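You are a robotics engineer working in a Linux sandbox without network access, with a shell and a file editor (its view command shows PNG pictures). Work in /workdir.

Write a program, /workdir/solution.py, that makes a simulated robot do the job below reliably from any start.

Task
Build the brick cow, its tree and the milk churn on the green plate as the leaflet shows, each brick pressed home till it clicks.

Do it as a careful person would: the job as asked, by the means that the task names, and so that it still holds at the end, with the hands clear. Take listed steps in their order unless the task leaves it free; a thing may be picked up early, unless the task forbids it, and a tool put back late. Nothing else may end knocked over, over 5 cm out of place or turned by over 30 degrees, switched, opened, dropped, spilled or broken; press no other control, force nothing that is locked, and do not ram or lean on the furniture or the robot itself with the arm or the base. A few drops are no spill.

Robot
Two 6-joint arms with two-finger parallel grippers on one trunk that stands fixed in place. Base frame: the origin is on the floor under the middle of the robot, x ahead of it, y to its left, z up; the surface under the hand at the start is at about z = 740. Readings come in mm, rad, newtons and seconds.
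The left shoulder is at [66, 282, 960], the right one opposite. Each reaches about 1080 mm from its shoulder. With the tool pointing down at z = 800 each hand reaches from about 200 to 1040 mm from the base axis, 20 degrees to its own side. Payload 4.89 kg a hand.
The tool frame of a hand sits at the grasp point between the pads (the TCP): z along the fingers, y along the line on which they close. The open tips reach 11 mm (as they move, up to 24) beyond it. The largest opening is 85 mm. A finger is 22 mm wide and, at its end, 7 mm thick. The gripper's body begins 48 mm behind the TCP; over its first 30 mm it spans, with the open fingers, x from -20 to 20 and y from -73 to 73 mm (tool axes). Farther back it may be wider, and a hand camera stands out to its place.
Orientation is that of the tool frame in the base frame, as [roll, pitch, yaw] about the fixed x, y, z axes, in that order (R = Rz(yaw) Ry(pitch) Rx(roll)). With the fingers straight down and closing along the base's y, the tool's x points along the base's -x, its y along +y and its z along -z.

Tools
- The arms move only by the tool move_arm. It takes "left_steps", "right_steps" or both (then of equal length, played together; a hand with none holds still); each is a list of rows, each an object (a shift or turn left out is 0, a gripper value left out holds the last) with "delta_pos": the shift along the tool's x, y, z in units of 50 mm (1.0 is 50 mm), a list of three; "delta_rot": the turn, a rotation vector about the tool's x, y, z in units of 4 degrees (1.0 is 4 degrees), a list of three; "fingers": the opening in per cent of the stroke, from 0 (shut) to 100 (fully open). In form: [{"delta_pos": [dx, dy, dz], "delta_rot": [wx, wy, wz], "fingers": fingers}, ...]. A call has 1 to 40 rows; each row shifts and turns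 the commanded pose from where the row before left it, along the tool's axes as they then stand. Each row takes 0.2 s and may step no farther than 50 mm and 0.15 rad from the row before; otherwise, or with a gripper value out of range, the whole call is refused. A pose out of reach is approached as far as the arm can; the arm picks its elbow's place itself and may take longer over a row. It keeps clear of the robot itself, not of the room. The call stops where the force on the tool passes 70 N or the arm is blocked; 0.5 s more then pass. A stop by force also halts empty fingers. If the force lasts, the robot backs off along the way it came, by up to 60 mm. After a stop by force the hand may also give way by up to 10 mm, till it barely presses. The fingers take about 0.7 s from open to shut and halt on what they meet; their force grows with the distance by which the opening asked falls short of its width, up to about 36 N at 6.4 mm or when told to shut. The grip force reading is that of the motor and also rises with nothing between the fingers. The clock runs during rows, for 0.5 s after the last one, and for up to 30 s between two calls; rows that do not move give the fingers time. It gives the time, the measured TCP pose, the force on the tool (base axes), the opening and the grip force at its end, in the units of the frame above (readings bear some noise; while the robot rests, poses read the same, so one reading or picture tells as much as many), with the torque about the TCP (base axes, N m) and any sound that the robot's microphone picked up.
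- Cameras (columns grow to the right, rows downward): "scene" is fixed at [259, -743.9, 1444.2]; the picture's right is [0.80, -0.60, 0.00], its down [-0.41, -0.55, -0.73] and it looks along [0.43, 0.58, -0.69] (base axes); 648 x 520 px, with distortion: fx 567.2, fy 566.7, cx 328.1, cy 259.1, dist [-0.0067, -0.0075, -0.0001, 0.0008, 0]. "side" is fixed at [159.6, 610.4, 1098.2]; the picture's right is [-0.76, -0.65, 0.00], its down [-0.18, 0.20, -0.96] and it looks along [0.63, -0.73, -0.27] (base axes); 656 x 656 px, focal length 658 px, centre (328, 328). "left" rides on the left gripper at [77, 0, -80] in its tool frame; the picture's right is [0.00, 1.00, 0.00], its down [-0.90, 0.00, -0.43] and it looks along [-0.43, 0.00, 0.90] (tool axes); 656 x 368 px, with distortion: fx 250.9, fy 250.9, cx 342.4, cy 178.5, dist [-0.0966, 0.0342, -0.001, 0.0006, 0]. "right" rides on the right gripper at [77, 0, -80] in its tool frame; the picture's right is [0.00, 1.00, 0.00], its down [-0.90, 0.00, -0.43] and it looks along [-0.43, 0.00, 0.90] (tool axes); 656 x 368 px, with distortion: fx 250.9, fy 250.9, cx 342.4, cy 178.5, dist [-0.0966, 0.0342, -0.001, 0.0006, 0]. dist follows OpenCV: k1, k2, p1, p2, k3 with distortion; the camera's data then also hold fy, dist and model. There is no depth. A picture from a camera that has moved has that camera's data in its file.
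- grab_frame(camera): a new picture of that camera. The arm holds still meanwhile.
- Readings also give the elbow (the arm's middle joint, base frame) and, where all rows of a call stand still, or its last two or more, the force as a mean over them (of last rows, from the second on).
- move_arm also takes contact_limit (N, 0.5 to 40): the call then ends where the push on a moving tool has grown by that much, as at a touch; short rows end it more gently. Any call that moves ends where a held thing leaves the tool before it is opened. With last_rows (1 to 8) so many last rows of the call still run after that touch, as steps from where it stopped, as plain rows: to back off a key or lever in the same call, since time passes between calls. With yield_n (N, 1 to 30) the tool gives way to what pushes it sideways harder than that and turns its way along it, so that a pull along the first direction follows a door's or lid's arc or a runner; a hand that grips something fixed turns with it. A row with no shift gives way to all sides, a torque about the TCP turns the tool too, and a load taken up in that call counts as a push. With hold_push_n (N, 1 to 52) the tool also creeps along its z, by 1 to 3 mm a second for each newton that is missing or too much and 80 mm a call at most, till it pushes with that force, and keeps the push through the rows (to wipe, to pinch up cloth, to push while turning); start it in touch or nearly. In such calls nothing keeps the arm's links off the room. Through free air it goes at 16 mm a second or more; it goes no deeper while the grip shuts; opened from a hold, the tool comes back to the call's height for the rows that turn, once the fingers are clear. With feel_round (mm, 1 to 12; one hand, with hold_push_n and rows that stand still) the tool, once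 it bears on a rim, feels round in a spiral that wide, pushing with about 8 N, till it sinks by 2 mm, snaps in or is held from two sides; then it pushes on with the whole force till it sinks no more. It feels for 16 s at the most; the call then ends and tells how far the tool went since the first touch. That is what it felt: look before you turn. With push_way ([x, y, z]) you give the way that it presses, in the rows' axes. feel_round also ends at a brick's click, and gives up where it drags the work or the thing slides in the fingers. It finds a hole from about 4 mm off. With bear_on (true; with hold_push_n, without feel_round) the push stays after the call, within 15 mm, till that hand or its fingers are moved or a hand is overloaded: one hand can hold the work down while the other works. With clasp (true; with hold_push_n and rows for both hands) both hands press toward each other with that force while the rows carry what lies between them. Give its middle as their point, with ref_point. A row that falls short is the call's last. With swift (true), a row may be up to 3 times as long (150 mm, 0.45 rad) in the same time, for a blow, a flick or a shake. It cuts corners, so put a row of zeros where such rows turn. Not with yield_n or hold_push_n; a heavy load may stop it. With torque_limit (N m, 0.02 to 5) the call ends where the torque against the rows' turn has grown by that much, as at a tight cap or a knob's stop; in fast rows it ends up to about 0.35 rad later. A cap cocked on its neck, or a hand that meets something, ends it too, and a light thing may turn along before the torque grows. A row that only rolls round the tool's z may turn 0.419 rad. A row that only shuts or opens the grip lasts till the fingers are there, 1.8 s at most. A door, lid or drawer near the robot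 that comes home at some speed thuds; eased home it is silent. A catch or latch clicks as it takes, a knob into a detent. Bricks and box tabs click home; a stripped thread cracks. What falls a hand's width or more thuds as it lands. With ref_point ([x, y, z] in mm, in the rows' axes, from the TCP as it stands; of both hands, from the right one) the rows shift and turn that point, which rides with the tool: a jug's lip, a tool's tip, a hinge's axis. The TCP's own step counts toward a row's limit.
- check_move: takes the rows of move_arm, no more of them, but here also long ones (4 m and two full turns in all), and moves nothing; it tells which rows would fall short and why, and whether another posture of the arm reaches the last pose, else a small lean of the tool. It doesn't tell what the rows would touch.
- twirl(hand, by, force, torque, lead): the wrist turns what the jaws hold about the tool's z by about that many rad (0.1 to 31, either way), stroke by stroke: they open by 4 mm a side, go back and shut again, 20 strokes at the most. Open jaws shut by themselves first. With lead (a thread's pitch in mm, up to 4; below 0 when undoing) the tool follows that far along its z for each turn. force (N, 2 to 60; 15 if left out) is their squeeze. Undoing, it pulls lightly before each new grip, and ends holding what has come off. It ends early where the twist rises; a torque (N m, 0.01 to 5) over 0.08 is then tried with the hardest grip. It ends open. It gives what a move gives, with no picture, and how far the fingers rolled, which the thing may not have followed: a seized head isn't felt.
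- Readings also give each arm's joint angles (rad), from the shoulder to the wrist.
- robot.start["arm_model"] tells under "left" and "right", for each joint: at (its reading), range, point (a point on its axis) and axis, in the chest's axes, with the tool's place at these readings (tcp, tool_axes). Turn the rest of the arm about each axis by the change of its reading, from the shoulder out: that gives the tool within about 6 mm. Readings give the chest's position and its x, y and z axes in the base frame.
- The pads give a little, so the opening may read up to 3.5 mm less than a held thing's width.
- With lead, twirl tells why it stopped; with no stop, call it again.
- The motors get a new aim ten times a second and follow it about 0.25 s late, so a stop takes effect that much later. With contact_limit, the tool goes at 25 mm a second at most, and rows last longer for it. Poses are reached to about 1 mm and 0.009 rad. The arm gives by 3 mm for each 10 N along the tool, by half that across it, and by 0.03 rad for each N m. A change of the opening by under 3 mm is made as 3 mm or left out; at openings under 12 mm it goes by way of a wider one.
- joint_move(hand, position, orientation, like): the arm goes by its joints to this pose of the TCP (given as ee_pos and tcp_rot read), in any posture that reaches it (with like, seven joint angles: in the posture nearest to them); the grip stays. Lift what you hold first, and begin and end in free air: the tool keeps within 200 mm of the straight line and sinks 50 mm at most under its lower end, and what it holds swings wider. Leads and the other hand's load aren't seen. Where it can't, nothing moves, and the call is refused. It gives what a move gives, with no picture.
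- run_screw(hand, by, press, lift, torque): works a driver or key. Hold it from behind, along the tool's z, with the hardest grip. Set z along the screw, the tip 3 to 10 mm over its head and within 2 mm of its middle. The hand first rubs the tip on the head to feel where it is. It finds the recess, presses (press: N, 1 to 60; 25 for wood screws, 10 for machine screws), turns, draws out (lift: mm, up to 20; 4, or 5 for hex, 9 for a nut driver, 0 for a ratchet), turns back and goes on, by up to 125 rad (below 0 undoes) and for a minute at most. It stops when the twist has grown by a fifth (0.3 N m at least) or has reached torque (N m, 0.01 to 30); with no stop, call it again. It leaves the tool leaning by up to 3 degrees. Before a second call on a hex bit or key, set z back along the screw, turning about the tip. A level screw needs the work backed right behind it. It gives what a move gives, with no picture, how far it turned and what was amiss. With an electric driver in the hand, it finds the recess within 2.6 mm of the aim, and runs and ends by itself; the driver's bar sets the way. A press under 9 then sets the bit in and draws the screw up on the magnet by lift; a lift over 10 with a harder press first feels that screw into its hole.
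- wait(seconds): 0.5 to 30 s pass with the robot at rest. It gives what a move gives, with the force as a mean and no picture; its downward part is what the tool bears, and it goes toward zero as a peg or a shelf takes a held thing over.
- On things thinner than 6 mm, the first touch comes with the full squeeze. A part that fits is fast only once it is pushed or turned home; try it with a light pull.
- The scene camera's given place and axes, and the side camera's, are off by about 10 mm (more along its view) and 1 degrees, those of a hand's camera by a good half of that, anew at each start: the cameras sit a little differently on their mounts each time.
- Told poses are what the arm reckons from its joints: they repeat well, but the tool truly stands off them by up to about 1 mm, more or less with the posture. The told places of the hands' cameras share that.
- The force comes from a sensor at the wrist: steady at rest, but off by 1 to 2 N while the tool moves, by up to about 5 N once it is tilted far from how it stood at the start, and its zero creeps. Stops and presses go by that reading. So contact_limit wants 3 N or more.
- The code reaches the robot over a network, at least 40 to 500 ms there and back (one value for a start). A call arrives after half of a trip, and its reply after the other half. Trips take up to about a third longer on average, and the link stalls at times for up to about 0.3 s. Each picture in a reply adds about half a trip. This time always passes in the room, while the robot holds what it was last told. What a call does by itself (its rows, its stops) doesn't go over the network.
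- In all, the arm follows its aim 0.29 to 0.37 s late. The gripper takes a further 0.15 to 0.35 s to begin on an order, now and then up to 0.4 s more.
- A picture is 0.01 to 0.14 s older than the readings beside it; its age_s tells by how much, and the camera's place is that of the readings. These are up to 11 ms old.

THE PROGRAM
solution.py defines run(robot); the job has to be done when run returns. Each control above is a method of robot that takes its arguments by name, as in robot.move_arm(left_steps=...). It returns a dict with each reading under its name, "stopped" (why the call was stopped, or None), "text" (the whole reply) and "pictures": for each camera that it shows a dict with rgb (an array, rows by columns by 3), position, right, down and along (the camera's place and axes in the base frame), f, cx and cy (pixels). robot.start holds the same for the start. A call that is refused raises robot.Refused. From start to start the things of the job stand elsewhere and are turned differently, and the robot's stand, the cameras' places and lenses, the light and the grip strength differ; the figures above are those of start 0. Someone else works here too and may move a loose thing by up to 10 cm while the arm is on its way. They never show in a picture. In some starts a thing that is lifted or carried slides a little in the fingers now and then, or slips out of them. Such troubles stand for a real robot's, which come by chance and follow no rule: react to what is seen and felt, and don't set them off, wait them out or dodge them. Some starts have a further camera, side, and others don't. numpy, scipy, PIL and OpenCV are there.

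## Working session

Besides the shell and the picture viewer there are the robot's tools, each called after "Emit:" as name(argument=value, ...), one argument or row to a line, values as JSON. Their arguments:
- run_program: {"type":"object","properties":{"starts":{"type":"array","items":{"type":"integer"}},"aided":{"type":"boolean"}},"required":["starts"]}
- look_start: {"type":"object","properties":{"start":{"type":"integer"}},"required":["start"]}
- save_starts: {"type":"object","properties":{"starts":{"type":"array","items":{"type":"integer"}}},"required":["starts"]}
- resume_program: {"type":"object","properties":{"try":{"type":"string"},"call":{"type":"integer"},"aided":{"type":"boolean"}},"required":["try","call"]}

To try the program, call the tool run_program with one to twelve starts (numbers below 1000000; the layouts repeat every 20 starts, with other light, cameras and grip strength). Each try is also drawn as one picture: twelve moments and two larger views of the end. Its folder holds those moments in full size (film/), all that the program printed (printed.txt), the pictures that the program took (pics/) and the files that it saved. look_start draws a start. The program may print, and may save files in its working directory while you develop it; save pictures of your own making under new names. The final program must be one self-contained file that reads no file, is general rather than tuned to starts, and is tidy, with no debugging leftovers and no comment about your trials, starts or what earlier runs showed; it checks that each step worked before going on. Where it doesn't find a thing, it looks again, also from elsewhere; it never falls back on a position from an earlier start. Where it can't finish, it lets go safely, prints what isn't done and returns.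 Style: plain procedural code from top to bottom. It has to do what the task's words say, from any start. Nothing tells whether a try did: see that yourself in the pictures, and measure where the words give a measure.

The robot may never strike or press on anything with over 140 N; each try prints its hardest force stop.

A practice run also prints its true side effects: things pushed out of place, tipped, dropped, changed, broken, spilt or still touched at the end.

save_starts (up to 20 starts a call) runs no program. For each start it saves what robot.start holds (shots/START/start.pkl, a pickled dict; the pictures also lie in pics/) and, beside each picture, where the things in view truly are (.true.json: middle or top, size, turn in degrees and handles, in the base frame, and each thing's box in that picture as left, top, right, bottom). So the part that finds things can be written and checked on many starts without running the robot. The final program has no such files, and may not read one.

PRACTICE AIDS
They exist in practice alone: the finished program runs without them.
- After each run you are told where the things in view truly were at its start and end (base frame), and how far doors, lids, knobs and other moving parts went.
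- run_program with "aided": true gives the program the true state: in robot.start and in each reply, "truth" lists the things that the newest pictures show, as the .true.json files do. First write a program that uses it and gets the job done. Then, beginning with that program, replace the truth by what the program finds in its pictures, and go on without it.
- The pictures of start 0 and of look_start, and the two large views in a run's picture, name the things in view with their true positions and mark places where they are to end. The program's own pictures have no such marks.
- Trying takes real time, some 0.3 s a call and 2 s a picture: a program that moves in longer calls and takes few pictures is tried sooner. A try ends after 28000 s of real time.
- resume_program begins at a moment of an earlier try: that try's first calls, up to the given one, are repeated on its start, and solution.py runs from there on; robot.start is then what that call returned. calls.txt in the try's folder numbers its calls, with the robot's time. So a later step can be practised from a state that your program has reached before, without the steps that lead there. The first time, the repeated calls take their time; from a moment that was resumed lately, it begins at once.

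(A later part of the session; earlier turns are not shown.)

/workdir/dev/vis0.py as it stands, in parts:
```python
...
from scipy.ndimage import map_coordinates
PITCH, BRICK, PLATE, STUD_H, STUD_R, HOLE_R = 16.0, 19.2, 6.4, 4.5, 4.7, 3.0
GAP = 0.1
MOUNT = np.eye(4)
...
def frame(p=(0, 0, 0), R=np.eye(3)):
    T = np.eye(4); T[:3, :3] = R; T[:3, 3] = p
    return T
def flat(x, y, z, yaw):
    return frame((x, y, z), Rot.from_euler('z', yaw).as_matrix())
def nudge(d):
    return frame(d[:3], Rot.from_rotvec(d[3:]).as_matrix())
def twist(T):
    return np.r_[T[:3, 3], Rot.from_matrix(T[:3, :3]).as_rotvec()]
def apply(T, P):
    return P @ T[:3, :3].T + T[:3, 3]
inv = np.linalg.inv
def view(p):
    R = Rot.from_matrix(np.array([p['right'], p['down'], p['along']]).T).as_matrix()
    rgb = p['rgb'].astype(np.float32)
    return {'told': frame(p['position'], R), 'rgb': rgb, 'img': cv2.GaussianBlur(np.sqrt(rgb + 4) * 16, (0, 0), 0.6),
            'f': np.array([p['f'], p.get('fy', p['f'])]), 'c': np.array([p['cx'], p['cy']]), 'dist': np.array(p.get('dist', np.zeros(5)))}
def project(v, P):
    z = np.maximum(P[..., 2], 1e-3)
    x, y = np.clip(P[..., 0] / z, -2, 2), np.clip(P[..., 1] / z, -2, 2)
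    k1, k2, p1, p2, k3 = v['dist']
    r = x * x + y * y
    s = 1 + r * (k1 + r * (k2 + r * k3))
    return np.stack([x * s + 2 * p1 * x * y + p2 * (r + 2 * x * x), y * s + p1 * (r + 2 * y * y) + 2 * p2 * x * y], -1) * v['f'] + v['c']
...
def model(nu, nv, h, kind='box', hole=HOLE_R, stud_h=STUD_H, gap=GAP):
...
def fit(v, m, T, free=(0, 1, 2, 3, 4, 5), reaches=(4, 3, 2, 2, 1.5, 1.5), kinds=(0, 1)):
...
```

```bash
cd /workdir; sed -i 's/16.0, 19.2, 6.4, 4.5, 4.7, 3.0/16.0, 19.2, 6.4, 4.5, 4.7, 3.3/' dev/vis0.py; cat > dev/mot0.py <<'E'
import pickle
np.set_printoptions(suppress=True, precision=2, linewidth=200)
S = {'aim': {}}
SHOTS = []
def tool(h):
    r = S['r']
    return frame(r[h+'_ee_pos'], Rot.from_euler('xyz', r[h+'_tcp_rot']).as_matrix())
def down(x, y, z, yaw):
    return flat(x, y, z, yaw) @ np.diag([-1., 1, -1, 1])
def move(h, goal, fingers=None, step=45, still=0, **kw):
    A = S['aim'].get(h); A = tool(h) if A is None else A
    p, R, q, Q = A[:3, 3], A[:3, :3], goal[:3, 3], goal[:3, :3]
    w = Rot.from_matrix(R.T @ Q).as_rotvec()
    n = int(max(1, np.ceil(np.linalg.norm(q-p)/step), np.ceil(np.linalg.norm(w)/0.14)))
    rows = []
    for i in range(n):
        Ri = R @ Rot.from_rotvec(w*i/n).as_matrix()
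        row = {'delta_pos': (Ri.T @ (q-p)/n/50).tolist(), 'delta_rot': (np.degrees(w)/n/4).tolist()}
        if fingers is not None: row['fingers'] = fingers
        rows.append(row)
    rows += [{}]*still
    r = S['r'] = S['robot'].move_arm(**{h+'_steps': rows}, **kw)
    S['aim'][h] = goal if r['stopped'] is None else None
    return r
def snap(h, tag):
    p = S['robot'].grab_frame(camera=h)['pictures'][h]
    SHOTS.append((tag, h, tool(h), p))
    v = view(p); v['cam'] = v['told'] @ S['C']
    return v
def rough(v, m, W, span=4, yaws=(0,)):
    best = None
    for dx in np.arange(-span, span+.1, 2):
        for dy in np.arange(-span, span+.1, 2):
            for a in yaws:
                T1, i = fit(v, m, inv(v['cam']) @ W @ flat(dx, dy, 0, a), free=(0, 1, 5), reaches=(3, 2))
                if i is None: continue
                sc = (np.minimum(i['g'], 25)*(np.abs(i['r']) < 0.7)).sum()
                if best is None or sc > best[0]: best = (sc, T1)
    return v['cam'] @ fit(v, m, best[1], free=(0, 1, 5))[0]
def say(h, tag, ref):
    r = S['r']
    extra = {k: r[k] for k in r if not k.startswith(('left_', 'right_', 'chest', 'left ', 'right ')) and k not in ('text', 'pictures', 'clock', 'stopped')}
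    print(tag, twist(inv(ref) @ tool(h))*[1, 1, 1, 57.3, 57.3, 57.3], 'F', r[h+'_wrist_force'], 'w', r[h+'_gripper_width'], r['stopped'], extra)
E
cat dev/vis0.py dev/mot0.py - > solution.py <<'E'
def run(robot):
    S['r'] = robot.start; S['robot'] = robot; h = 'right'
    S['C'] = nudge(np.array([-0.644, 4.061, -5.917, -0.002, 0, -0.004]))
    Wp = flat(661.6, -115.7, 739.6, np.radians(33.8)); mp = model(12, 8, PLATE)
    move('left', down(560, 450, 1000, 0))
    tests = [((663, -407, -46), model(2, 2, BRICK), (-64, -32), [(0, 0)]),
             ((694, -486, 47), model(2, 2, BRICK), (64, -32), [(3, 0), (2.4, 0), (1.8, 0), (1.2, 0), (.6, 0), (0, 0)]),
             ((661, -343, 9), model(4, 2, BRICK), (0, 32), [(0, 3), (0, 2.4), (0, 1.8), (0, 1.2), (0, .6), (0, 0)])]
    for (x, y, a), m, (u, vv), offs in tests:
        W = flat(x, y, 739.6, np.radians(a)); G = down(0, 0, 29.8, 0)
        move(h, W @ flat(30, 0, 45, 0) @ G, fingers=60, still=2)
        v = snap(h, 'pick'); W = rough(v, m, W, 2); print('brick', twist(W))
        move(h, W @ flat(0, 0, 30, 0) @ G); move(h, W @ G, step=10, still=1); say(h, 'at', W @ G)
        S['r'] = robot.move_arm(right_steps=[{'fingers': 0}]); say(h, 'shut', W @ G)
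        move(h, W @ flat(0, 0, 60, 0) @ G); 
        D = Wp @ flat(u, vv, PLATE, 0)
        move(h, D @ flat(35, 0, 35, 0) @ G, still=2)
        v = snap(h, 'place')
        T, i = fit(v, m, inv(v['cam']) @ tool(h) @ inv(G)); held = inv(v['told'] @ inv(MOUNT)) @ v['cam'] @ T
        print('held', twist(G @ held)*[1, 1, 1, 57.3, 57.3, 57.3])
        T, i = fit(v, mp, inv(v['cam']) @ Wp, free=(0, 1, 5)); Wp = v['cam'] @ T; print('plate', twist(Wp))
        D = Wp @ flat(u, vv, PLATE, 0)
        t = twist(G @ held); G = flat(-t[0], -t[1], 0, 0) @ G
        done = False
        for ox, oy in offs:
            print('offset', ox, oy)
            move(h, D @ flat(ox, oy, 9, 0) @ G, still=1); say(h, 'above', D @ G)
            for z in [4, 2, 0, -2, -4, -6, -8, -10, -12]:
                r = move(h, D @ flat(ox, oy, z, 0) @ G, still=1); say(h, 'z%d' % z, D @ G)
                if 'click' in r['text']: done = True; print(r['text'].split('\n')[-3:])
                if r[h+'_wrist_force'][2] > 35 or r['stopped']: break
            snap(h, 'pressed')
            if done: break
        move(h, D @ G); S['r'] = robot.move_arm(right_steps=[{'fingers': 60}]); say(h, 'open', D @ G)
        move(h, D @ flat(0, 0, 70, 0) @ G, still=1); snap(h, 'after')
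    pickle.dump(SHOTS, open('data.pkl', 'wb'))
E
```

```text
(no output)
```

Emit:
run_program(
  starts=[0],
)

```text
start 0: the program ran to its end; ended at 206 s after 180 calls; force stops 0; side effects: none; picture: runs/005_start0/film.png
truly, at the start (base frame, mm): green base plate middle [662.0, -116.0, 745.0], turned 34.0 degrees; black two-by-two brick middle [726.0, 323.0, 752.0], turned -10.0 degrees; black two-by-two brick middle [663.0, -407.0, 752.0], turned -46.0 degrees; white two-by-two brick middle [694.0, -486.0, 752.0], turned 137.0 degrees; white two-by-two brick middle [917.0, 185.0, 752.0], turned 135.0 degrees; white two-by-six brick middle [937.0, 48.0, 752.0], turned 92.0 degrees; brown two-by-two brick middle [727.0, 46.0, 752.0], turned 88.0 degrees; white two-by-two brick middle [590.0, 152.0, 752.0], turned -167.0 degrees; brown two-by-three brick middle [675.0, 220.0, 752.0], turned 168.0 degrees; white two-by-four building plate middle [803.0, 44.0, 745.0], turned -130.0 degrees; red two-by-three brick middle [637.0, 55.0, 752.0], turned 40.0 degrees; white two-by-four brick middle [661.0, -343.0, 752.0], turned -171.0 degrees; brown two-by-four brick middle [829.0, 183.0, 752.0], turned 179.0 degrees; pink two-by-two sloped brick middle [626.0, -562.0, 752.0], turned 172.0 degrees; yellow round brick middle [570.0, -513.0, 752.0], turned 98.0 degrees; yellow round brick middle [720.0, -266.0, 752.0], turned 82.0 degrees
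truly, at the end (base frame, mm): green base plate middle [672.0, -112.0, 745.0], turned 34.0 degrees; black two-by-two brick middle [726.0, 323.0, 752.0], turned -10.0 degrees; black two-by-two brick middle [634.0, -175.0, 762.0], turned 34.0 degrees; white two-by-two brick middle [736.0, -107.0, 762.0], turned 124.0 degrees; white two-by-two brick middle [917.0, 185.0, 752.0], turned 135.0 degrees; white two-by-six brick middle [937.0, 48.0, 752.0], turned 92.0 degrees; brown two-by-two brick middle [727.0, 46.0, 752.0], turned 88.0 degrees; white two-by-two brick middle [590.0, 152.0, 752.0], turned -167.0 degrees; brown two-by-three brick middle [675.0, 220.0, 752.0], turned 168.0 degrees; white two-by-four building plate middle [803.0, 44.0, 745.0], turned -130.0 degrees; red two-by-three brick middle [637.0, 55.0, 752.0], turned 40.0 degrees; white two-by-four brick middle [642.0, -92.0, 762.0], turned -146.0 degrees; brown two-by-four brick middle [829.0, 183.0, 752.0], turned 179.0 degrees; pink two-by-two sloped brick middle [626.0, -562.0, 752.0], turned 172.0 degrees; yellow round brick middle [570.0, -513.0, 752.0], turned 98.0 degrees; yellow round brick middle [720.0, -266.0, 752.0], turned 82.0 degrees
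1.7   0.21 -0.29 -0.06] F [-5.1, -3.0, 32.6] w 31.4 None {}
offset 0 1.2
above [ 0.66  0.68 -7.7  -0.02  0.11 -0.18] F [0.5, -0.1, -0.2] w 31.4 None {}
z4 [ 0.66  0.68 -2.8  -0.02  0.11 -0.18] F [0.1, -0.3, -0.2] w 31.4 None {}
z2 [ 0.8   0.66 -1.9   0.09 -0.   -0.12] F [-0.6, -0.4, 3.5] w 31.4 None {}
z0 [ 0.71  0.6  -1.8   0.21 -0.23 -0.06] F [-1.6, -0.9, 7.3] w 31.4 None {}
z-2 [ 0.43  0.65 -1.7   0.32 -0.29 -0.06] F [-3.3, -1.3, 12.5] w 31.4 None {}
z-4 [-0.2   0.7  -1.8   0.32 -0.23 -0.06] F [-3.9, -1.8, 17.1] w 31.4 None {}
z-6 [-0.34  0.73 -1.8   0.32 -0.23 -0.06] F [-0.4, -1.2, 18.3] w 31.4 None {}
z-8 [-0.4   0.81 -1.8   0.38 -0.23 -0.06] F [-2.3, -1.6, 23.1] w 31.4 None {}
z-10 [-0.48  0.76 -1.7   0.38 -0.23 -0.06] F [-5.4, -3.0, 29.5] w 31.4 None {}
z-12 [-0.48  0.76 -1.7   0.26 -0.29 -0.06] F [-4.1, -2.8, 31.3] w 31.4 None {}
offset 0 0.6
above [ 0.24  0.4  -8.   -0.02  0.11 -0.06] F [0.1, -0.1, -0.8] w 31.4 None {}
z4 [ 0.16  0.35 -2.7  -0.02  0.11 -0.18] F [0.4, 0.0, 0.0] w 31.4 None {}
z2 [ 0.35  0.24 -1.7   0.09 -0.   -0.06] F [0.0, -0.5, 2.3] w 31.4 None {}
z0 [ 0.3   0.32 -1.6   0.21 -0.23 -0.06] F [-2.1, -1.6, 8.0] w 31.4 None {}
z-2 [-0.01  0.23 -1.6   0.21 -0.23 -0.06] F [-2.3, -1.6, 10.1] w 31.4 None {}
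z-4 [-0.09  0.18 -1.6   0.21 -0.29 -0.17] F [-3.1, -0.5, 14.9] w 31.4 None {}
z-6 [-0.09  0.18 -1.6   0.21 -0.29 -0.17] F [-1.4, 0.6, 16.5] w 31.4 None {}
z-8 [-0.17  0.12 -1.5   0.21 -0.23 -0.17] F [-5.3, -1.0, 23.1] w 31.4 None {}
z-10 [-0.37  0.23 -1.5   0.26 -0.23 -0.06] F [-1.3, -2.3, 24.3] w 31.4 None {}
z-12 [-0.37  0.23 -1.4   0.26 -0.29 -0.06] F [-3.6, -3.0, 29.9] w 31.4 None {}
offset 0 0
above [ 0.69 -0.26 -8.   -0.02  0.11 -0.18] F [0.4, -0.4, -1.2] w 31.4 None {}
z4 [ 0.8  -0.07 -2.7  -0.02  0.11 -0.18] F [-0.4, -0.2, 0.2] w 31.4 None {}
z2 [ 0.55 -0.23 -1.5   0.09 -0.   -0.18] F [0.3, 0.2, 1.9] w 31.4 None {}
z0 [ 0.55 -0.23 -1.4   0.21 -0.11 -0.06] F [-1.2, -0.3, 4.7] w 31.4 None {}
z-2 [ 0.33 -0.26 -1.3   0.21 -0.23 -0.06] F [-2.4, -0.7, 10.6] w 31.4 None {}
z-4 [ 0.05 -0.21 -1.4   0.21 -0.23 -0.06] F [-2.6, -1.0, 13.2] w 31.4 None {}
z-6 [-0.11 -0.32 -1.4   0.21 -0.23 -0.06] F [-4.4, -0.8, 19.7] w 31.4 None {}
z-8 [-0.2  -0.38 -1.4   0.21 -0.23 -0.06] F [-4.2, -0.8, 22.1] w 31.4 None {}
z-10 [-0.28 -0.43 -1.3   0.21 -0.23 -0.06] F [-5.6, -1.2, 26.9] w 31.4 None {}
z-12 [-0.42 -0.41 -1.3   0.26 -0.23 -0.06] F [-4.6, -2.8, 31.6] w 31.4 None {}
open [ 0.22 -0.1  -1.3   0.21 -0.29 -0.06] F [-0.2, -0.4, 0.3] w 51.1 None {}
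```

```bash
cd /workdir; grep -v -E "^z(-2|-4|-8|-10|4|0) " runs/005_start0/printed.txt | sed 's/ None {}//' | head -62;  cat > /tmp/a.py <<'E'
import pickle,numpy as np,cv2
L=pickle.load(open('runs/005_start0/data.pkl','rb'))
print([l[0] for l in L])
ims=[cv2.cvtColor(p[3]['rgb'],cv2.COLOR_RGB2BGR) for p in L]
cr=[cv2.resize(ims[i][60:330,210:480],None,fx=2,fy=2,interpolation=cv2.INTER_CUBIC) for i in (1,2,3,5,11,12)]
cv2.imwrite('pics/b.png',np.vstack([np.hstack(cr[i:i+3]) for i in range(0,6,3)]))
E
python3 /tmp/a.py
```

```text
brick [ 662.1  -406.81  739.6    -0.     -0.     -0.79]
at [ 0.08  0.22 -0.3   0.21  0.    0.31] F [-0.2, 0.6, 0.3] w 51.1
shut [ 0.08  0.22 -0.5   0.21  0.    0.14] F [0.3, 0.5, 0.5] w 31.4
held [ 2.65  0.23 -2.36 -0.94 -1.55 -0.51]
plate [ 661.16 -115.06  739.6     0.     -0.      0.59]
offset 0 0
above [ 0.27  0.45 -9.1   0.09  0.17  0.11] F [0.1, -0.3, 0.0] w 31.4
z2 [ 0.02  0.64 -4.3   0.21  0.    0.11] F [-2.1, -0.8, 6.9] w 31.4
z-6 [-0.29  0.56 -4.2   0.21 -0.11  0.11] F [-7.1, -2.4, 26.0] w 31.4
z-12 [-0.81  0.08 -1.8   0.15 -0.17  0.05] F [-6.0, -0.3, 34.2] w 31.4
open [-0.53  0.03 -1.8   0.15 -0.11  0.05] F [0.1, -0.2, 0.5] w 51.1
brick [ 692.87 -485.23  739.6    -0.      0.      0.81]
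at [ 0.31  0.08  0.   -0.09 -0.    0.19] F [0.1, -0.2, 0.4] w 51.1
shut [ 0.31  0.08 -0.1  -0.09 -0.    0.19] F [0.2, -0.3, 0.4] w 31.4
held [ 3.73  0.12 -2.79 -0.45 -0.87  0.97]
plate [ 661.38 -116.01  739.6     0.     -0.      0.59]
offset 3 0
above [-2.97 -0.03 -7.6   0.03 -0.11 -0.15] F [0.4, 0.4, -0.5] w 31.4
z2 [-3.06 -0.09 -4.1  -0.02 -0.29 -0.26] F [-1.0, -0.5, 6.3] w 31.4
z-6 [-3.61  0.02 -4.1  -0.09 -0.4  -0.32] F [-3.7, -0.4, 21.8] w 31.4
z-12 [-3.97 -0.34 -2.9   0.2  -0.57 -0.26] F [-4.9, -2.9, 31.8] w 31.4
offset 2.4 0
above [-2.09  0.08 -7.8   0.02 -0.11 -0.15] F [-0.4, -0.3, -0.2] w 31.4
z2 [-2.06 -0.14 -3.2   0.09 -0.23 -0.15] F [-1.2, -0.5, 4.4] w 31.4
z-6 [-3.39 -0.31 -3.    0.2  -0.57 -0.2 ] F [-2.5, -1.7, 19.5] w 31.4
z-12 [-3.44 -0.23 -2.7   0.2  -0.63 -0.26] F [-5.6, -2.7, 31.7] w 31.4
offset 1.8 0
above [-1.67  0.   -7.6   0.03 -0.11 -0.2 ] F [0.3, 0.2, -0.5] w 31.4
z2 [-1.73  0.08 -2.9   0.09 -0.23 -0.2 ] F [-0.7, -0.3, 4.5] w 31.4
z-6 [-2.17  0.03 -2.8   0.21 -0.17 -0.2 ] F [-4.3, -2.2, 20.5] w 31.4
z-12 [-2.39 -0.36 -2.5   0.09 -0.46 -0.26] F [-6.9, -2.0, 32.0] w 31.4
offset 1.2 0
above [-1.31  0.36 -7.5   0.02 -0.11 -0.15] F [-0.2, 0.1, -0.2] w 31.4
z2 [-1.45  0.39 -2.7   0.02 -0.23 -0.15] F [0.1, -0.2, 3.2] w 31.4
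z-6 [-1.62  0.28 -2.6   0.09 -0.52 -0.26] F [-2.8, 0.1, 18.4] w 31.4
z-12 [-1.75 -0.05 -2.4   0.09 -0.52 -0.26] F [-5.9, -1.2, 30.4] w 31.4
offset 0.6 0
above [-0.7  -0.19 -7.6   0.03 -0.11 -0.2 ] F [0.5, 0.2, -0.4] w 31.4
z2 [-0.81 -0.02 -2.6   0.03 -0.17 -0.2 ] F [-0.7, -0.4, 3.0] w 31.4
z-6 [-1.56 -0.53 -2.7   0.09 -0.52 -0.26] F [-3.8, -0.2, 17.9] w 31.4
z-12 [-1.78 -0.55 -2.6   0.09 -0.52 -0.15] F [-5.8, -3.1, 30.4] w 31.4
offset 0 0
above [-0.09 -0.02 -8.4   0.02 -0.11 -0.15] F [0.0, 0.5, -0.8] w 31.4
z2 [ 0.02  0.17 -2.5   0.09 -0.17 -0.15] F [-0.3, -0.3, 3.0] w 31.4
z-6 [-0.59 -0.35 -2.5   0.09 -0.52 -0.26] F [-3.2, 0.2, 17.6] w 31.4
z-12 [-0.84 -0.52 -2.5   0.09 -0.52 -0.15] F [-5.4, -2.6, 30.8] w 31.4
open [-0.73 -0.33 -2.5   0.09 -0.52 -0.15] F [0.1, 0.0, 0.4] w 51.1
brick [ 661.03 -342.55  739.6    -0.      0.      0.16]
at [ 0.36 -0.19  0.9   0.09 -0.   -0.04] F [0.2, 0.3, 0.6] w 51.1
shut [ 0.36 -0.19  0.9   0.09 -0.   -0.04] F [0.2, 0.3, 0.2] w 31.4
held [0.24 0.88 0.71 2.19 1.13 0.23]
plate [ 659.18 -117.12  739.6     0.     -0.      0.6 ]
offset 0 3
above [ 0.36  2.54 -8.   -0.21  0.11 -0.17] F [1.0, 0.2, -0.2] w 31.4
z2 [ 0.53  2.65 -3.2  -0.03  0.06 -0.18] F [-0.4, -0.6, 4.9] w 31.4
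z-6 [-0.41  2.62 -3.3   0.09 -0.17 -0.06] F [-3.9, -0.5, 23.0] w 31.4
z-12 [-0.58  2.5  -2.2   0.21 -0.29 -0.06] F [-4.0, -3.2, 33.0] w 31.4
offset 0 2.4
above [-0.13  2.2  -8.1   0.02  0.11 -0.18] F [0.3, 0.3, -0.6] w 31.4
z2 [ 0.09  2.23 -2.3   0.09 -0.11 -0.06] F [-0.6, -0.1, 2.6] w 31.4
z-6 [-0.32  1.95 -2.1   0.21 -0.17 -0.17] F [-1.2, -0.8, 18.9] w 31.4
z-12 [-0.77  2.25 -1.9   0.21 -0.29 -0.06] F [-6.4, -3.0, 32.8] w 31.4
['pick', 'place', 'pressed', 'after', 'pick', 'place', 'pressed', 'pressed', 'pressed', 'pressed', 'pressed', 'pressed', 'after', 'pick', 'place', 'pressed', 'pressed', 'pressed', 'pressed', 'pressed', 'pressed', 'after']
```

View /workdir/pics/b.png

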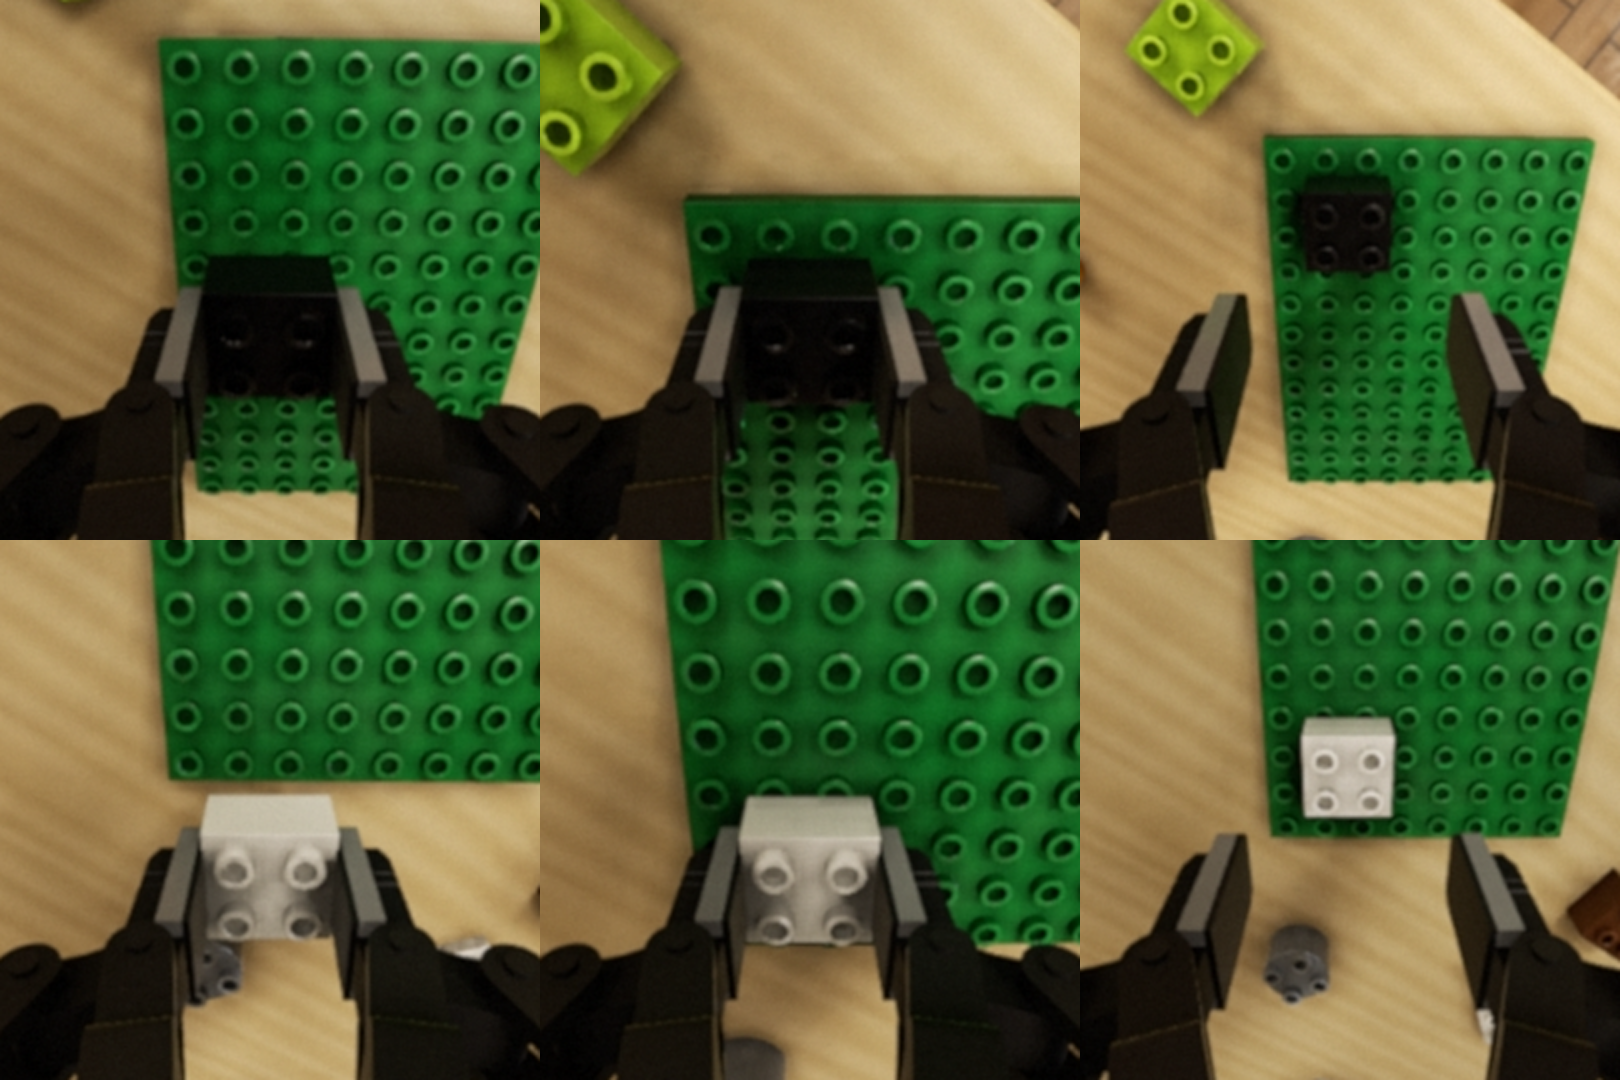

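```bash
cd /workdir; cat > dev/draw.py <<'E'
from vis0 import *
def overlay(v,m,T,z=8,pad=8,info=None):
    uv=project(v,apply(T,m['P']))
    x0,y0=np.maximum(uv.min(0)-pad,0).astype(int);x1,y1=(uv.max(0)+pad).astype(int)
    im=cv2.resize(cv2.cvtColor(v['rgb'].astype(np.uint8),cv2.COLOR_RGB2BGR)[y0:y1,x0:x1],None,fx=z,fy=z,interpolation=cv2.INTER_CUBIC)
    f=lambda p:tuple(((p-[x0,y0]+.5)*z-.5).round().astype(int))
    for p in uv: cv2.circle(im,f(p),2,(0,0,255),-1)
    if info:
        for p in info['q']: cv2.circle(im,f(p),2,(255,0,0),-1)
    return im
def row(ims):
    H=max(i.shape[0] for i in ims)
    return np.hstack([np.pad(i,((0,H-i.shape[0]),(0,4),(0,0))) for i in ims])
def col(ims):
    W=max(i.shape[1] for i in ims)
    return np.vstack([np.pad(i,((0,4),(0,W-i.shape[1]),(0,0))) for i in ims])
E
cat > /tmp/a.py <<'E'
import sys,pickle;sys.path.insert(0,'dev')
from draw import *
np.set_printoptions(suppress=True,precision=3,linewidth=200)
L=pickle.load(open('runs/005_start0/data.pkl','rb'))
C=nudge(np.array([-0.644, 4.061, -5.917, -0.002, 0, -0.004]))
G=flat(0,0,29.8,0)@np.diag([-1.,1,-1,1])
m=model(2,2,BRICK);ims=[]
_,h,Tt,p=L[4];v=view(p);T=inv(v['told']@C)@flat(692.87,-485.23,739.6,.81);T,i=fit(v,m,T,free=(0,1,5));ims.append(overlay(v,m,T,info=i,pad=12))
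_,h,Tt,p=L[5];v=view(p);T=inv(MOUNT@C)@inv(G);ims.append(overlay(v,m,T,pad=18))
T,i=fit(v,m,T);ims.append(overlay(v,m,T,info=i,pad=18));print(twist(G@MOUNT@C@T))
print(twist(inv(Tt)@v['told']@inv(MOUNT)))
cv2.imwrite('pics/a.png',row(ims))
E
python3 /tmp/a.py
```

```text
[ 3.758  0.13  -2.794 -0.009 -0.014  0.014]
[ 0.481  0.427 -0.273  0.001 -0.    -0.001]
```

View /workdir/pics/a.png

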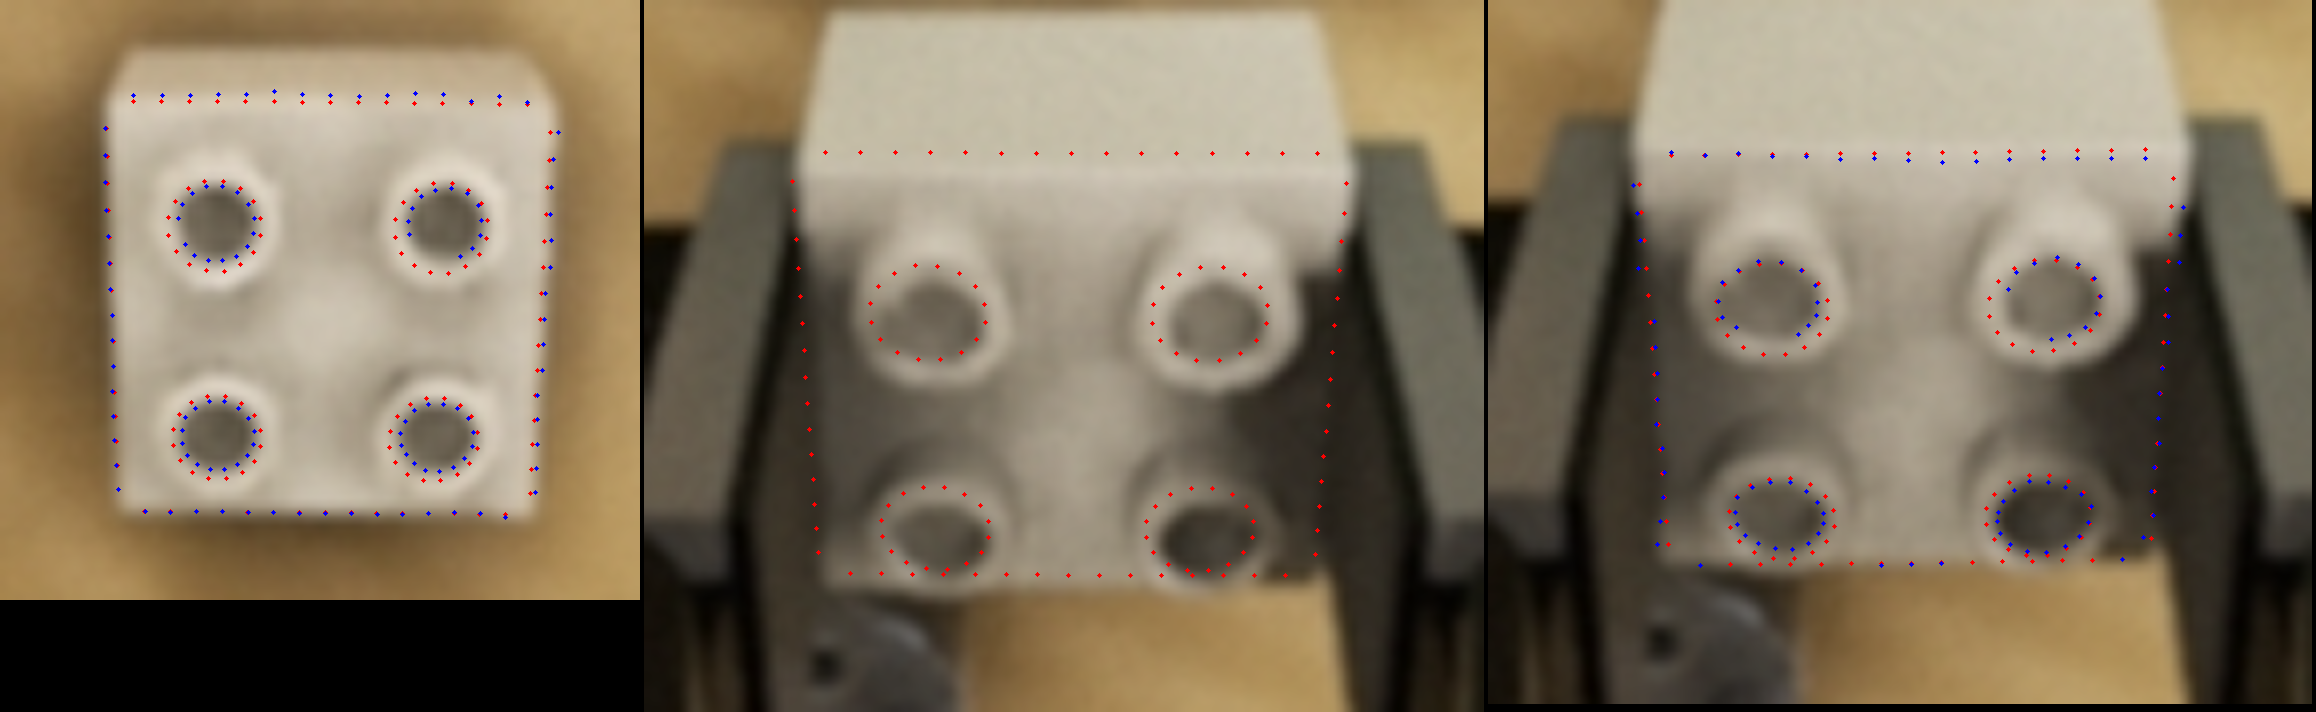

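```bash
cd /workdir; sed -i 's/16.0, 19.2, 6.4, 4.5, 4.7, 3.3/16.0, 19.2, 6.4, 4.5, 4.7, 2.7/' dev/vis0.py; cat > /tmp/a.py <<'E'
import sys,pickle;sys.path.insert(0,'dev')
from draw import *
from scipy.optimize import least_squares
np.set_printoptions(suppress=True,precision=3,linewidth=200)
res=pickle.load(open('/tmp/res.pkl','rb'))
W0=flat(662,-116,740,np.radians(34))
for sh in (4.5,):
  m=model(12,8,PLATE,stud_h=sh,hole=2.6); out=[]
  for v,T,Tt,_ in res:
    T1,i=fit(v,m,T);T2,_=fit(v,m,T1,kinds=(0,));out.append((v,T1,Tt))
    print(np.median(i['r'][i['K']==0]).round(2),np.median(i['r'][i['K']==1]).round(2),i['r'].std().round(2),twist(inv(T1)@T2))
  for name,f in (('cam',lambda r:r[0]['told']),('ee',lambda r:r[2]@MOUNT)):
    def rs(x):
        C=nudge(x[:6]);W=W0@nudge(x[6:12])
        return np.concatenate([twist(inv(W)@f(r)@C@r[1])*[1,1,1,150,150,150] for r in out])
    s=least_squares(rs,np.zeros(12));print(name,s.x);print(s.fun.reshape(-1,6).std(0))
    if name=='cam': print(s.fun.reshape(-1,6))
L=pickle.load(open('runs/005_start0/data.pkl','rb'))
C=nudge(np.array([-0.644, 4.061, -5.917, -0.002, 0, -0.004]))
G=flat(0,0,29.8,0)@np.diag([-1.,1,-1,1])
for k,m in ((1,model(2,2,BRICK)),(5,model(2,2,BRICK)),(14,model(4,2,BRICK))):
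  _,h,Tt,p=L[k];v=view(p);T=inv(MOUNT@C)@inv(G)
  print(twist(G@MOUNT@C@fit(v,m,T)[0]),twist(G@MOUNT@C@fit(v,m,T,free=(0,1,5))[0]))
E
python3 /tmp/a.py
```

```text
0.09 0.3 0.3 [-0.055  0.064  0.359 -0.001  0.     0.   ]
0.38 0.16 0.38 [-0.12   0.124  1.431 -0.007 -0.001 -0.   ]
0.12 0.22 0.33 [-0.002  0.034  0.307 -0.002  0.001 -0.   ]
0.18 0.23 0.4 [ 0.05   0.04   0.398  0.002 -0.001 -0.   ]
0.14 0.24 0.41 [ 0.016 -0.069  0.567  0.     0.003  0.   ]
0.12 0.26 0.41 [ 0.007 -0.07   0.598 -0.     0.003 -0.   ]
0.15 0.3 0.31 [ 0.023 -0.083  0.487  0.001 -0.001  0.   ]
0.24 0.24 0.31 [ 0.037  0.091  0.462 -0.006 -0.002  0.001]
0.19 0.21 0.37 [-0.162 -0.125  0.686  0.     0.    -0.   ]
cam [-0.689  4.044 -5.742 -0.002 -0.    -0.002 -0.237  0.559 -0.203  0.001  0.001 -0.005]
[0.094 0.125 0.354 0.264 0.215 0.086]
[[-0.025 -0.067  0.095 -0.248 -0.172 -0.033]
 [-0.091 -0.261 -0.81   0.425 -0.121  0.005]
 [ 0.014  0.083  0.334  0.23  -0.347  0.149]
 [ 0.093 -0.021  0.325  0.402 -0.085  0.009]
 [-0.096 -0.07  -0.063 -0.173  0.168 -0.078]
 [-0.13   0.013 -0.033 -0.132  0.315 -0.062]
 [ 0.173 -0.     0.28  -0.002  0.295  0.01 ]
 [-0.013  0.115  0.213 -0.236  0.096 -0.128]
 [ 0.075  0.208 -0.342 -0.264 -0.148  0.128]]
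ee [-0.781  4.256 -5.975 -0.002  0.    -0.003  0.258  0.51  -0.224  0.003  0.001 -0.003]
[0.098 0.119 0.405 0.312 0.233 0.087]
[ 2.297  0.855 -1.304  0.019 -0.04   0.005] [ 0.329  0.434 -0.     0.     0.    -0.004]
[ 1.235  0.53  -0.047  0.004 -0.019  0.007] [ 0.796  0.449 -0.    -0.     0.     0.008]
[-0.037  0.332  1.463 -0.002 -0.001  0.003] [ 1.144  0.382  0.    -0.     0.     0.003]
```

```bash
cd /workdir; python3 - <<'E'
s=open('dev/mot0.py').read()
s=s.replace("v = view(p); v['cam'] = v['told'] @ S['C']","v = view(p); T = v['told'] @ inv(MOUNT); T[:3, 3] = tool(h)[:3, 3]; v['tool'] = T; v['cam'] = T @ MOUNT @ S['C']")
open('dev/mot0.py','w').write(s)
E
cat dev/vis0.py dev/mot0.py - > solution.py <<'E'
def run(robot):
    S['r'] = robot.start; S['robot'] = robot; h = 'right'
    S['C'] = nudge(np.array([-0.781, 4.256, -5.975, -0.002, 0, -0.003]))
    Wp = flat(661.9, -115.4, 739.8, np.radians(33.8)); mp = model(12, 8, PLATE)
    move('left', down(560, 450, 1000, 0))
    tests = [((663, -407, -46), model(2, 2, BRICK), (-64, -32), [(0, 0)]),
             ((694, -486, 47), model(2, 2, BRICK), (48, -32), [(2.5, 0), (2, 0), (1.5, 0), (1., 0), (.5, 0), (0, 0)]),
             ((661, -343, 9), model(4, 2, BRICK), (0, 32), [(0, 2.5), (0, 2), (0, 1.5), (0, 1), (0, .5), (0, 0)])]
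    for (x, y, a), m, (u, vv), offs in tests:
        W = flat(x, y, 739.8, np.radians(a)); G = down(0, 0, 29.8, 0)
        move(h, W @ flat(30, 0, 45, 0) @ G, fingers=60, still=2)
        v = snap(h, 'pick'); W = rough(v, m, W, 2)
        move(h, W @ flat(0, 0, 30, 0) @ G); move(h, W @ G, step=10, still=1); say(h, 'at', W @ G)
        t = twist(inv(W) @ tool(h)); G = down(t[0], 0, t[2], 0)
        S['r'] = robot.move_arm(right_steps=[{'fingers': 0}]); print(S['r'][h+'_gripper_force'])
        move(h, W @ flat(0, 0, 60, 0) @ G)
        done = False
        for ox, oy in offs:
            D = Wp @ flat(u, vv, PLATE, 0)
            move(h, D @ flat(25, 0, 25, 0) @ G, still=2)
            v = snap(h, 'place')
            T, i = fit(v, m, inv(v['cam']) @ v['tool'] @ inv(G), free=(0, 1, 5)); held = inv(v['tool']) @ v['cam'] @ T
            Wp = rough(v, mp, Wp, 0); print('offset', ox, oy, 'held', twist(G @ held)[[0, 1, 5]]*[1, 1, 57.3], 'plate', twist(Wp)[[0, 1, 5]]*[1, 1, 57.3])
            D = Wp @ flat(u, vv, PLATE, 0)
            move(h, D @ flat(ox, oy, 9, 0) @ G, still=1); say(h, 'above', D @ G)
            for z in [4, 2, 0, -2, -4, -6, -8, -10, -12]:
                r = move(h, D @ flat(ox, oy, z, 0) @ G, still=1); say(h, 'z%d' % z, D @ G)
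                if 'click' in r['text']: done = True; print(r['text'].split('\n')[-3:]); break
                if r[h+'_wrist_force'][2] > 10 and twist(inv(D @ G) @ tool(h))[2] < -3.8 and (ox or oy): break
                if r[h+'_wrist_force'][2] > 35 or r['stopped']: break
            if done: break
            move(h, D @ flat(ox, oy, 12, 0) @ G)
        move(h, D @ G); S['r'] = robot.move_arm(right_steps=[{'fingers': 60}]); say(h, 'open', D @ G)
        move(h, D @ flat(0, 0, 70, 0) @ G, still=1); snap(h, 'after')
    pickle.dump(SHOTS, open('data.pkl', 'wb'))
E
```

```text
(no output)
```

Emit:
run_program(
  starts=[0],
)

```text
start 0: the program ran to its end; ended at 130 s after 113 calls; force stops 0; side effects: none; picture: runs/006_start0/film.png
truly, at the start (base frame, mm): green base plate middle [662.0, -116.0, 745.0], turned 34.0 degrees; black two-by-two brick middle [726.0, 323.0, 752.0], turned -10.0 degrees; black two-by-two brick middle [663.0, -407.0, 752.0], turned -46.0 degrees; white two-by-two brick middle [694.0, -486.0, 752.0], turned 137.0 degrees; white two-by-two brick middle [917.0, 185.0, 752.0], turned 135.0 degrees; white two-by-six brick middle [937.0, 48.0, 752.0], turned 92.0 degrees; brown two-by-two brick middle [727.0, 46.0, 752.0], turned 88.0 degrees; white two-by-two brick middle [590.0, 152.0, 752.0], turned -167.0 degrees; brown two-by-three brick middle [675.0, 220.0, 752.0], turned 168.0 degrees; white two-by-four building plate middle [803.0, 44.0, 745.0], turned -130.0 degrees; red two-by-three brick middle [637.0, 55.0, 752.0], turned 40.0 degrees; white two-by-four brick middle [661.0, -343.0, 752.0], turned -171.0 degrees; brown two-by-four brick middle [829.0, 183.0, 752.0], turned 179.0 degrees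; pink two-by-two sloped brick middle [626.0, -562.0, 752.0], turned 172.0 degrees; yellow round brick middle [570.0, -513.0, 752.0], turned 98.0 degrees; yellow round brick middle [720.0, -266.0, 752.0], turned 82.0 degrees
truly, at the end (base frame, mm): green base plate middle [663.0, -115.0, 745.0], turned 34.0 degrees; black two-by-two brick middle [726.0, 323.0, 752.0], turned -10.0 degrees; black two-by-two brick middle [628.0, -177.0, 758.0], turned 34.0 degrees; white two-by-two brick middle [721.0, -114.0, 758.0], turned 124.0 degrees; white two-by-two brick middle [917.0, 185.0, 752.0], turned 135.0 degrees; white two-by-six brick middle [937.0, 48.0, 752.0], turned 92.0 degrees; brown two-by-two brick middle [727.0, 46.0, 752.0], turned 88.0 degrees; white two-by-two brick middle [590.0, 152.0, 752.0], turned -167.0 degrees; brown two-by-three brick middle [675.0, 220.0, 752.0], turned 168.0 degrees; white two-by-four building plate middle [803.0, 44.0, 745.0], turned -130.0 degrees; red two-by-three brick middle [637.0, 55.0, 752.0], turned 40.0 degrees; white two-by-four brick middle [645.0, -88.0, 758.0], turned -146.0 degrees; brown two-by-four brick middle [829.0, 183.0, 752.0], turned 179.0 degrees; pink two-by-two sloped brick middle [626.0, -562.0, 752.0], turned 172.0 degrees; yellow round brick middle [570.0, -513.0, 752.0], turned 98.0 degrees; yellow round brick middle [720.0, -266.0, 752.0], turned 82.0 degrees
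5] F [-2.3, -0.5, 7.9] w 31.4 None {}
z0 [-0.5   2.7  -4.2   0.32  0.11 -0.15] F [-3.2, -1.4, 13.1] w 31.4 None {}
offset 0 2 held [0.56 0.28 0.57] plate [ 662.26 -115.15   33.99]
above [ 0.13  1.74 -8.6  -0.03 -0.11 -0.08] F [0.4, 0.2, 0.1] w 31.4 None {}
z4 [ 0.29  1.86 -4.2   0.09 -0.   -0.08] F [0.4, -0.1, 2.2] w 31.4 None {}
z2 [ 0.24  1.94 -4.1   0.21 -0.   -0.14] F [-1.1, -0.5, 7.9] w 31.4 None {}
z0 [ 0.16  1.88 -4.1   0.26 -0.   -0.02] F [-2.7, -1.0, 12.2] w 31.4 None {}
offset 0 1.5 held [0.58 0.29 0.37] plate [ 662.15 -115.36   33.99]
above [-0.24  1.39 -8.3   0.02 -0.11 -0.14] F [1.0, 0.6, 0.1] w 31.4 None {}
z4 [-0.22  1.89 -4.2   0.09 -0.   -0.14] F [0.3, 0.3, 2.8] w 31.4 None {}
z2 [-0.22  1.89 -4.2   0.21 -0.   -0.14] F [-1.1, 0.0, 7.7] w 31.4 None {}
z0 [-0.3   1.83 -4.2   0.21 -0.   -0.02] F [-0.7, 0.0, 10.8] w 31.4 None {}
offset 0 1 held [0.59 0.3  0.42] plate [ 662.29 -115.16   33.99]
above [ 0.31  0.81 -8.6   0.02 -0.11 -0.08] F [0.9, 0.5, 0.1] w 31.4 None {}
z4 [ 0.51  1.06 -4.    0.09 -0.   -0.08] F [-0.2, 0.2, 2.3] w 31.4 None {}
z2 [ 0.45  1.14 -3.9   0.21 -0.   -0.02] F [-1.5, -0.4, 7.4] w 31.4 None {}
z0 [ 0.37  1.08 -3.9   0.32 -0.   -0.02] F [-2.3, -0.8, 12.2] w 31.4 None {}
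offset 0 0.5 held [0.63 0.29 0.36] plate [ 662.63 -115.2    33.95]
above [-0.12  0.66 -8.4  -0.03 -0.11 -0.18] F [0.6, 0.4, -0.1] w 31.4 None {}
z4 [-0.06  0.94 -4.1   0.09 -0.11 -0.18] F [-0.2, 0.3, 3.1] w 31.4 None {}
z2 [-0.06  0.94 -4.1   0.09 -0.11 -0.18] F [-1.1, -0.4, 7.6] w 31.4 None {}
z0 [-0.06  0.94 -4.    0.09 -0.11 -0.18] F [-2.5, -1.0, 12.3] w 31.4 None {}
offset 0 0 held [0.61 0.3  0.33] plate [ 662.48 -115.19   33.95]
above [ 0.65  0.32 -8.5  -0.03 -0.11 -0.18] F [1.0, 0.7, -0.5] w 31.4 None {}
z4 [ 0.68  0.46 -3.5  -0.02  0.   -0.07] F [-0.2, 0.0, 1.1] w 31.4 None {}
z2 [ 0.6   0.4  -3.4  -0.02 -0.11 -0.07] F [-0.9, 0.0, 4.7] w 31.4 None {}
z0 [ 0.6   0.4  -3.2  -0.02 -0.11 -0.07] F [-2.0, -0.5, 9.1] w 31.4 None {}
z-2 [ 0.6   0.4  -3.   -0.02 -0.11 -0.07] F [-3.2, -1.5, 13.6] w 31.4 None {}
z-4 [ 0.38  0.38 -2.9  -0.02 -0.11 -0.07] F [-4.5, -1.5, 17.7] w 31.4 None {}
z-6 [ 0.29  0.32 -2.7   0.09 -0.11 -0.07] F [-4.7, -1.9, 20.1] w 31.4 None {}
z-8 [-0.1   0.18  0.2   0.03 -0.11 -0.18] F [-4.2, -1.3, 18.0] w 31.4 None {'heard': 'click'}
['chest position: [-0.4, -0.0, 960.1]', 'chest axes: [[1.0, 0.0, 0.0005], [0.0, 1.0, 0.0], [-0.0005, 0.0, 1.0]]', 'heard: click']
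open [-0.15  0.26  1.    0.15 -0.11 -0.18] F [0.1, 0.1, 0.0] w 51.4 None {}
```

```bash
cd /workdir; grep -v -E "^(above|z4|z2|\[)" runs/006_start0/printed.txt | sed 's/ None {}//; s/ w 31.4//' | head -42
```

```text
at [ 0.21  0.15 -0.4   0.21  0.    0.02] F [-0.1, 0.1, 0.1] w 51.1
35.8
offset 0 0 held [0.83 0.38 0.17] plate [ 661.65 -115.45   33.87]
z0 [ 0.47  0.31 -3.   -0.02  0.06 -0.15] F [-1.3, -0.3, 6.9]
z-2 [ 0.42  0.39 -2.6   0.02  0.11 -0.03] F [-2.5, -0.8, 12.2]
z-4 [ 0.17  0.23  0.2   0.02  0.11 -0.03] F [-2.0, -0.7, 10.5] None {'heard': 'click'}
open [ 0.25  0.28  0.2  -0.03  0.11 -0.15] F [0.4, -0.1, 0.4] w 51.4
at [0.46 0.44 0.3  0.09 0.   0.28] F [0.1, -0.2, 0.1] w 51.4
35.4
offset 2.5 0 held [ 0.17  0.23 -0.15] plate [ 661.62 -115.34   33.94]
z0 [-2.78  0.6  -4.3   0.21  0.17  0.15] F [-2.7, -0.8, 10.4]
offset 2 0 held [ 0.17  0.22 -0.06] plate [ 661.49 -114.98   33.92]
z0 [-2.26 -0.06 -4.2   0.21  0.23  0.13] F [-2.3, -1.2, 10.8]
offset 1.5 0 held [ 0.2   0.22 -0.08] plate [ 661.62 -115.01   33.95]
z0 [-1.32  0.21 -4.3   0.21  0.17  0.05] F [-2.4, -0.4, 11.1]
offset 1.0 0 held [0.22 0.23 0.08] plate [ 661.83 -115.07   33.94]
z0 [-0.74  0.07 -3.    0.09 -0.06  0.04] F [-1.9, -0.5, 7.8]
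z-2 [-0.88  0.1  -2.9   0.09 -0.06  0.04] F [-2.6, -1.1, 10.1]
z-4 [-0.71  0.21 -0.3   0.09  0.    0.04] F [-1.7, -0.9, 9.8] None {'heard': 'click'}
open [ 0.01 -0.14  1.    0.09 -0.06  0.04] F [0.1, 0.3, -0.2] w 51.4
at [ 0.47 -0.26  0.2  -0.03 -0.    0.25] F [-0.1, 0.0, 0.6] w 51.1
36.3
offset 0 2.5 held [0.57 0.28 0.71] plate [ 662.17 -115.2    33.98]
z0 [-0.5   2.7  -4.2   0.32  0.11 -0.15] F [-3.2, -1.4, 13.1]
offset 0 2 held [0.56 0.28 0.57] plate [ 662.26 -115.15   33.99]
z0 [ 0.16  1.88 -4.1   0.26 -0.   -0.02] F [-2.7, -1.0, 12.2]
offset 0 1.5 held [0.58 0.29 0.37] plate [ 662.15 -115.36   33.99]
z0 [-0.3   1.83 -4.2   0.21 -0.   -0.02] F [-0.7, 0.0, 10.8]
offset 0 1 held [0.59 0.3  0.42] plate [ 662.29 -115.16   33.99]
z0 [ 0.37  1.08 -3.9   0.32 -0.   -0.02] F [-2.3, -0.8, 12.2]
offset 0 0.5 held [0.63 0.29 0.36] plate [ 662.63 -115.2    33.95]
z0 [-0.06  0.94 -4.    0.09 -0.11 -0.18] F [-2.5, -1.0, 12.3]
offset 0 0 held [0.61 0.3  0.33] plate [ 662.48 -115.19   33.95]
z0 [ 0.6   0.4  -3.2  -0.02 -0.11 -0.07] F [-2.0, -0.5, 9.1]
z-2 [ 0.6   0.4  -3.   -0.02 -0.11 -0.07] F [-3.2, -1.5, 13.6]
z-4 [ 0.38  0.38 -2.9  -0.02 -0.11 -0.07] F [-4.5, -1.5, 17.7]
z-6 [ 0.29  0.32 -2.7   0.09 -0.11 -0.07] F [-4.7, -1.9, 20.1]
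z-8 [-0.1   0.18  0.2   0.03 -0.11 -0.18] F [-4.2, -1.3, 18.0] None {'heard': 'click'}
open [-0.15  0.26  1.    0.15 -0.11 -0.18] F [0.1, 0.1, 0.0] w 51.4
```

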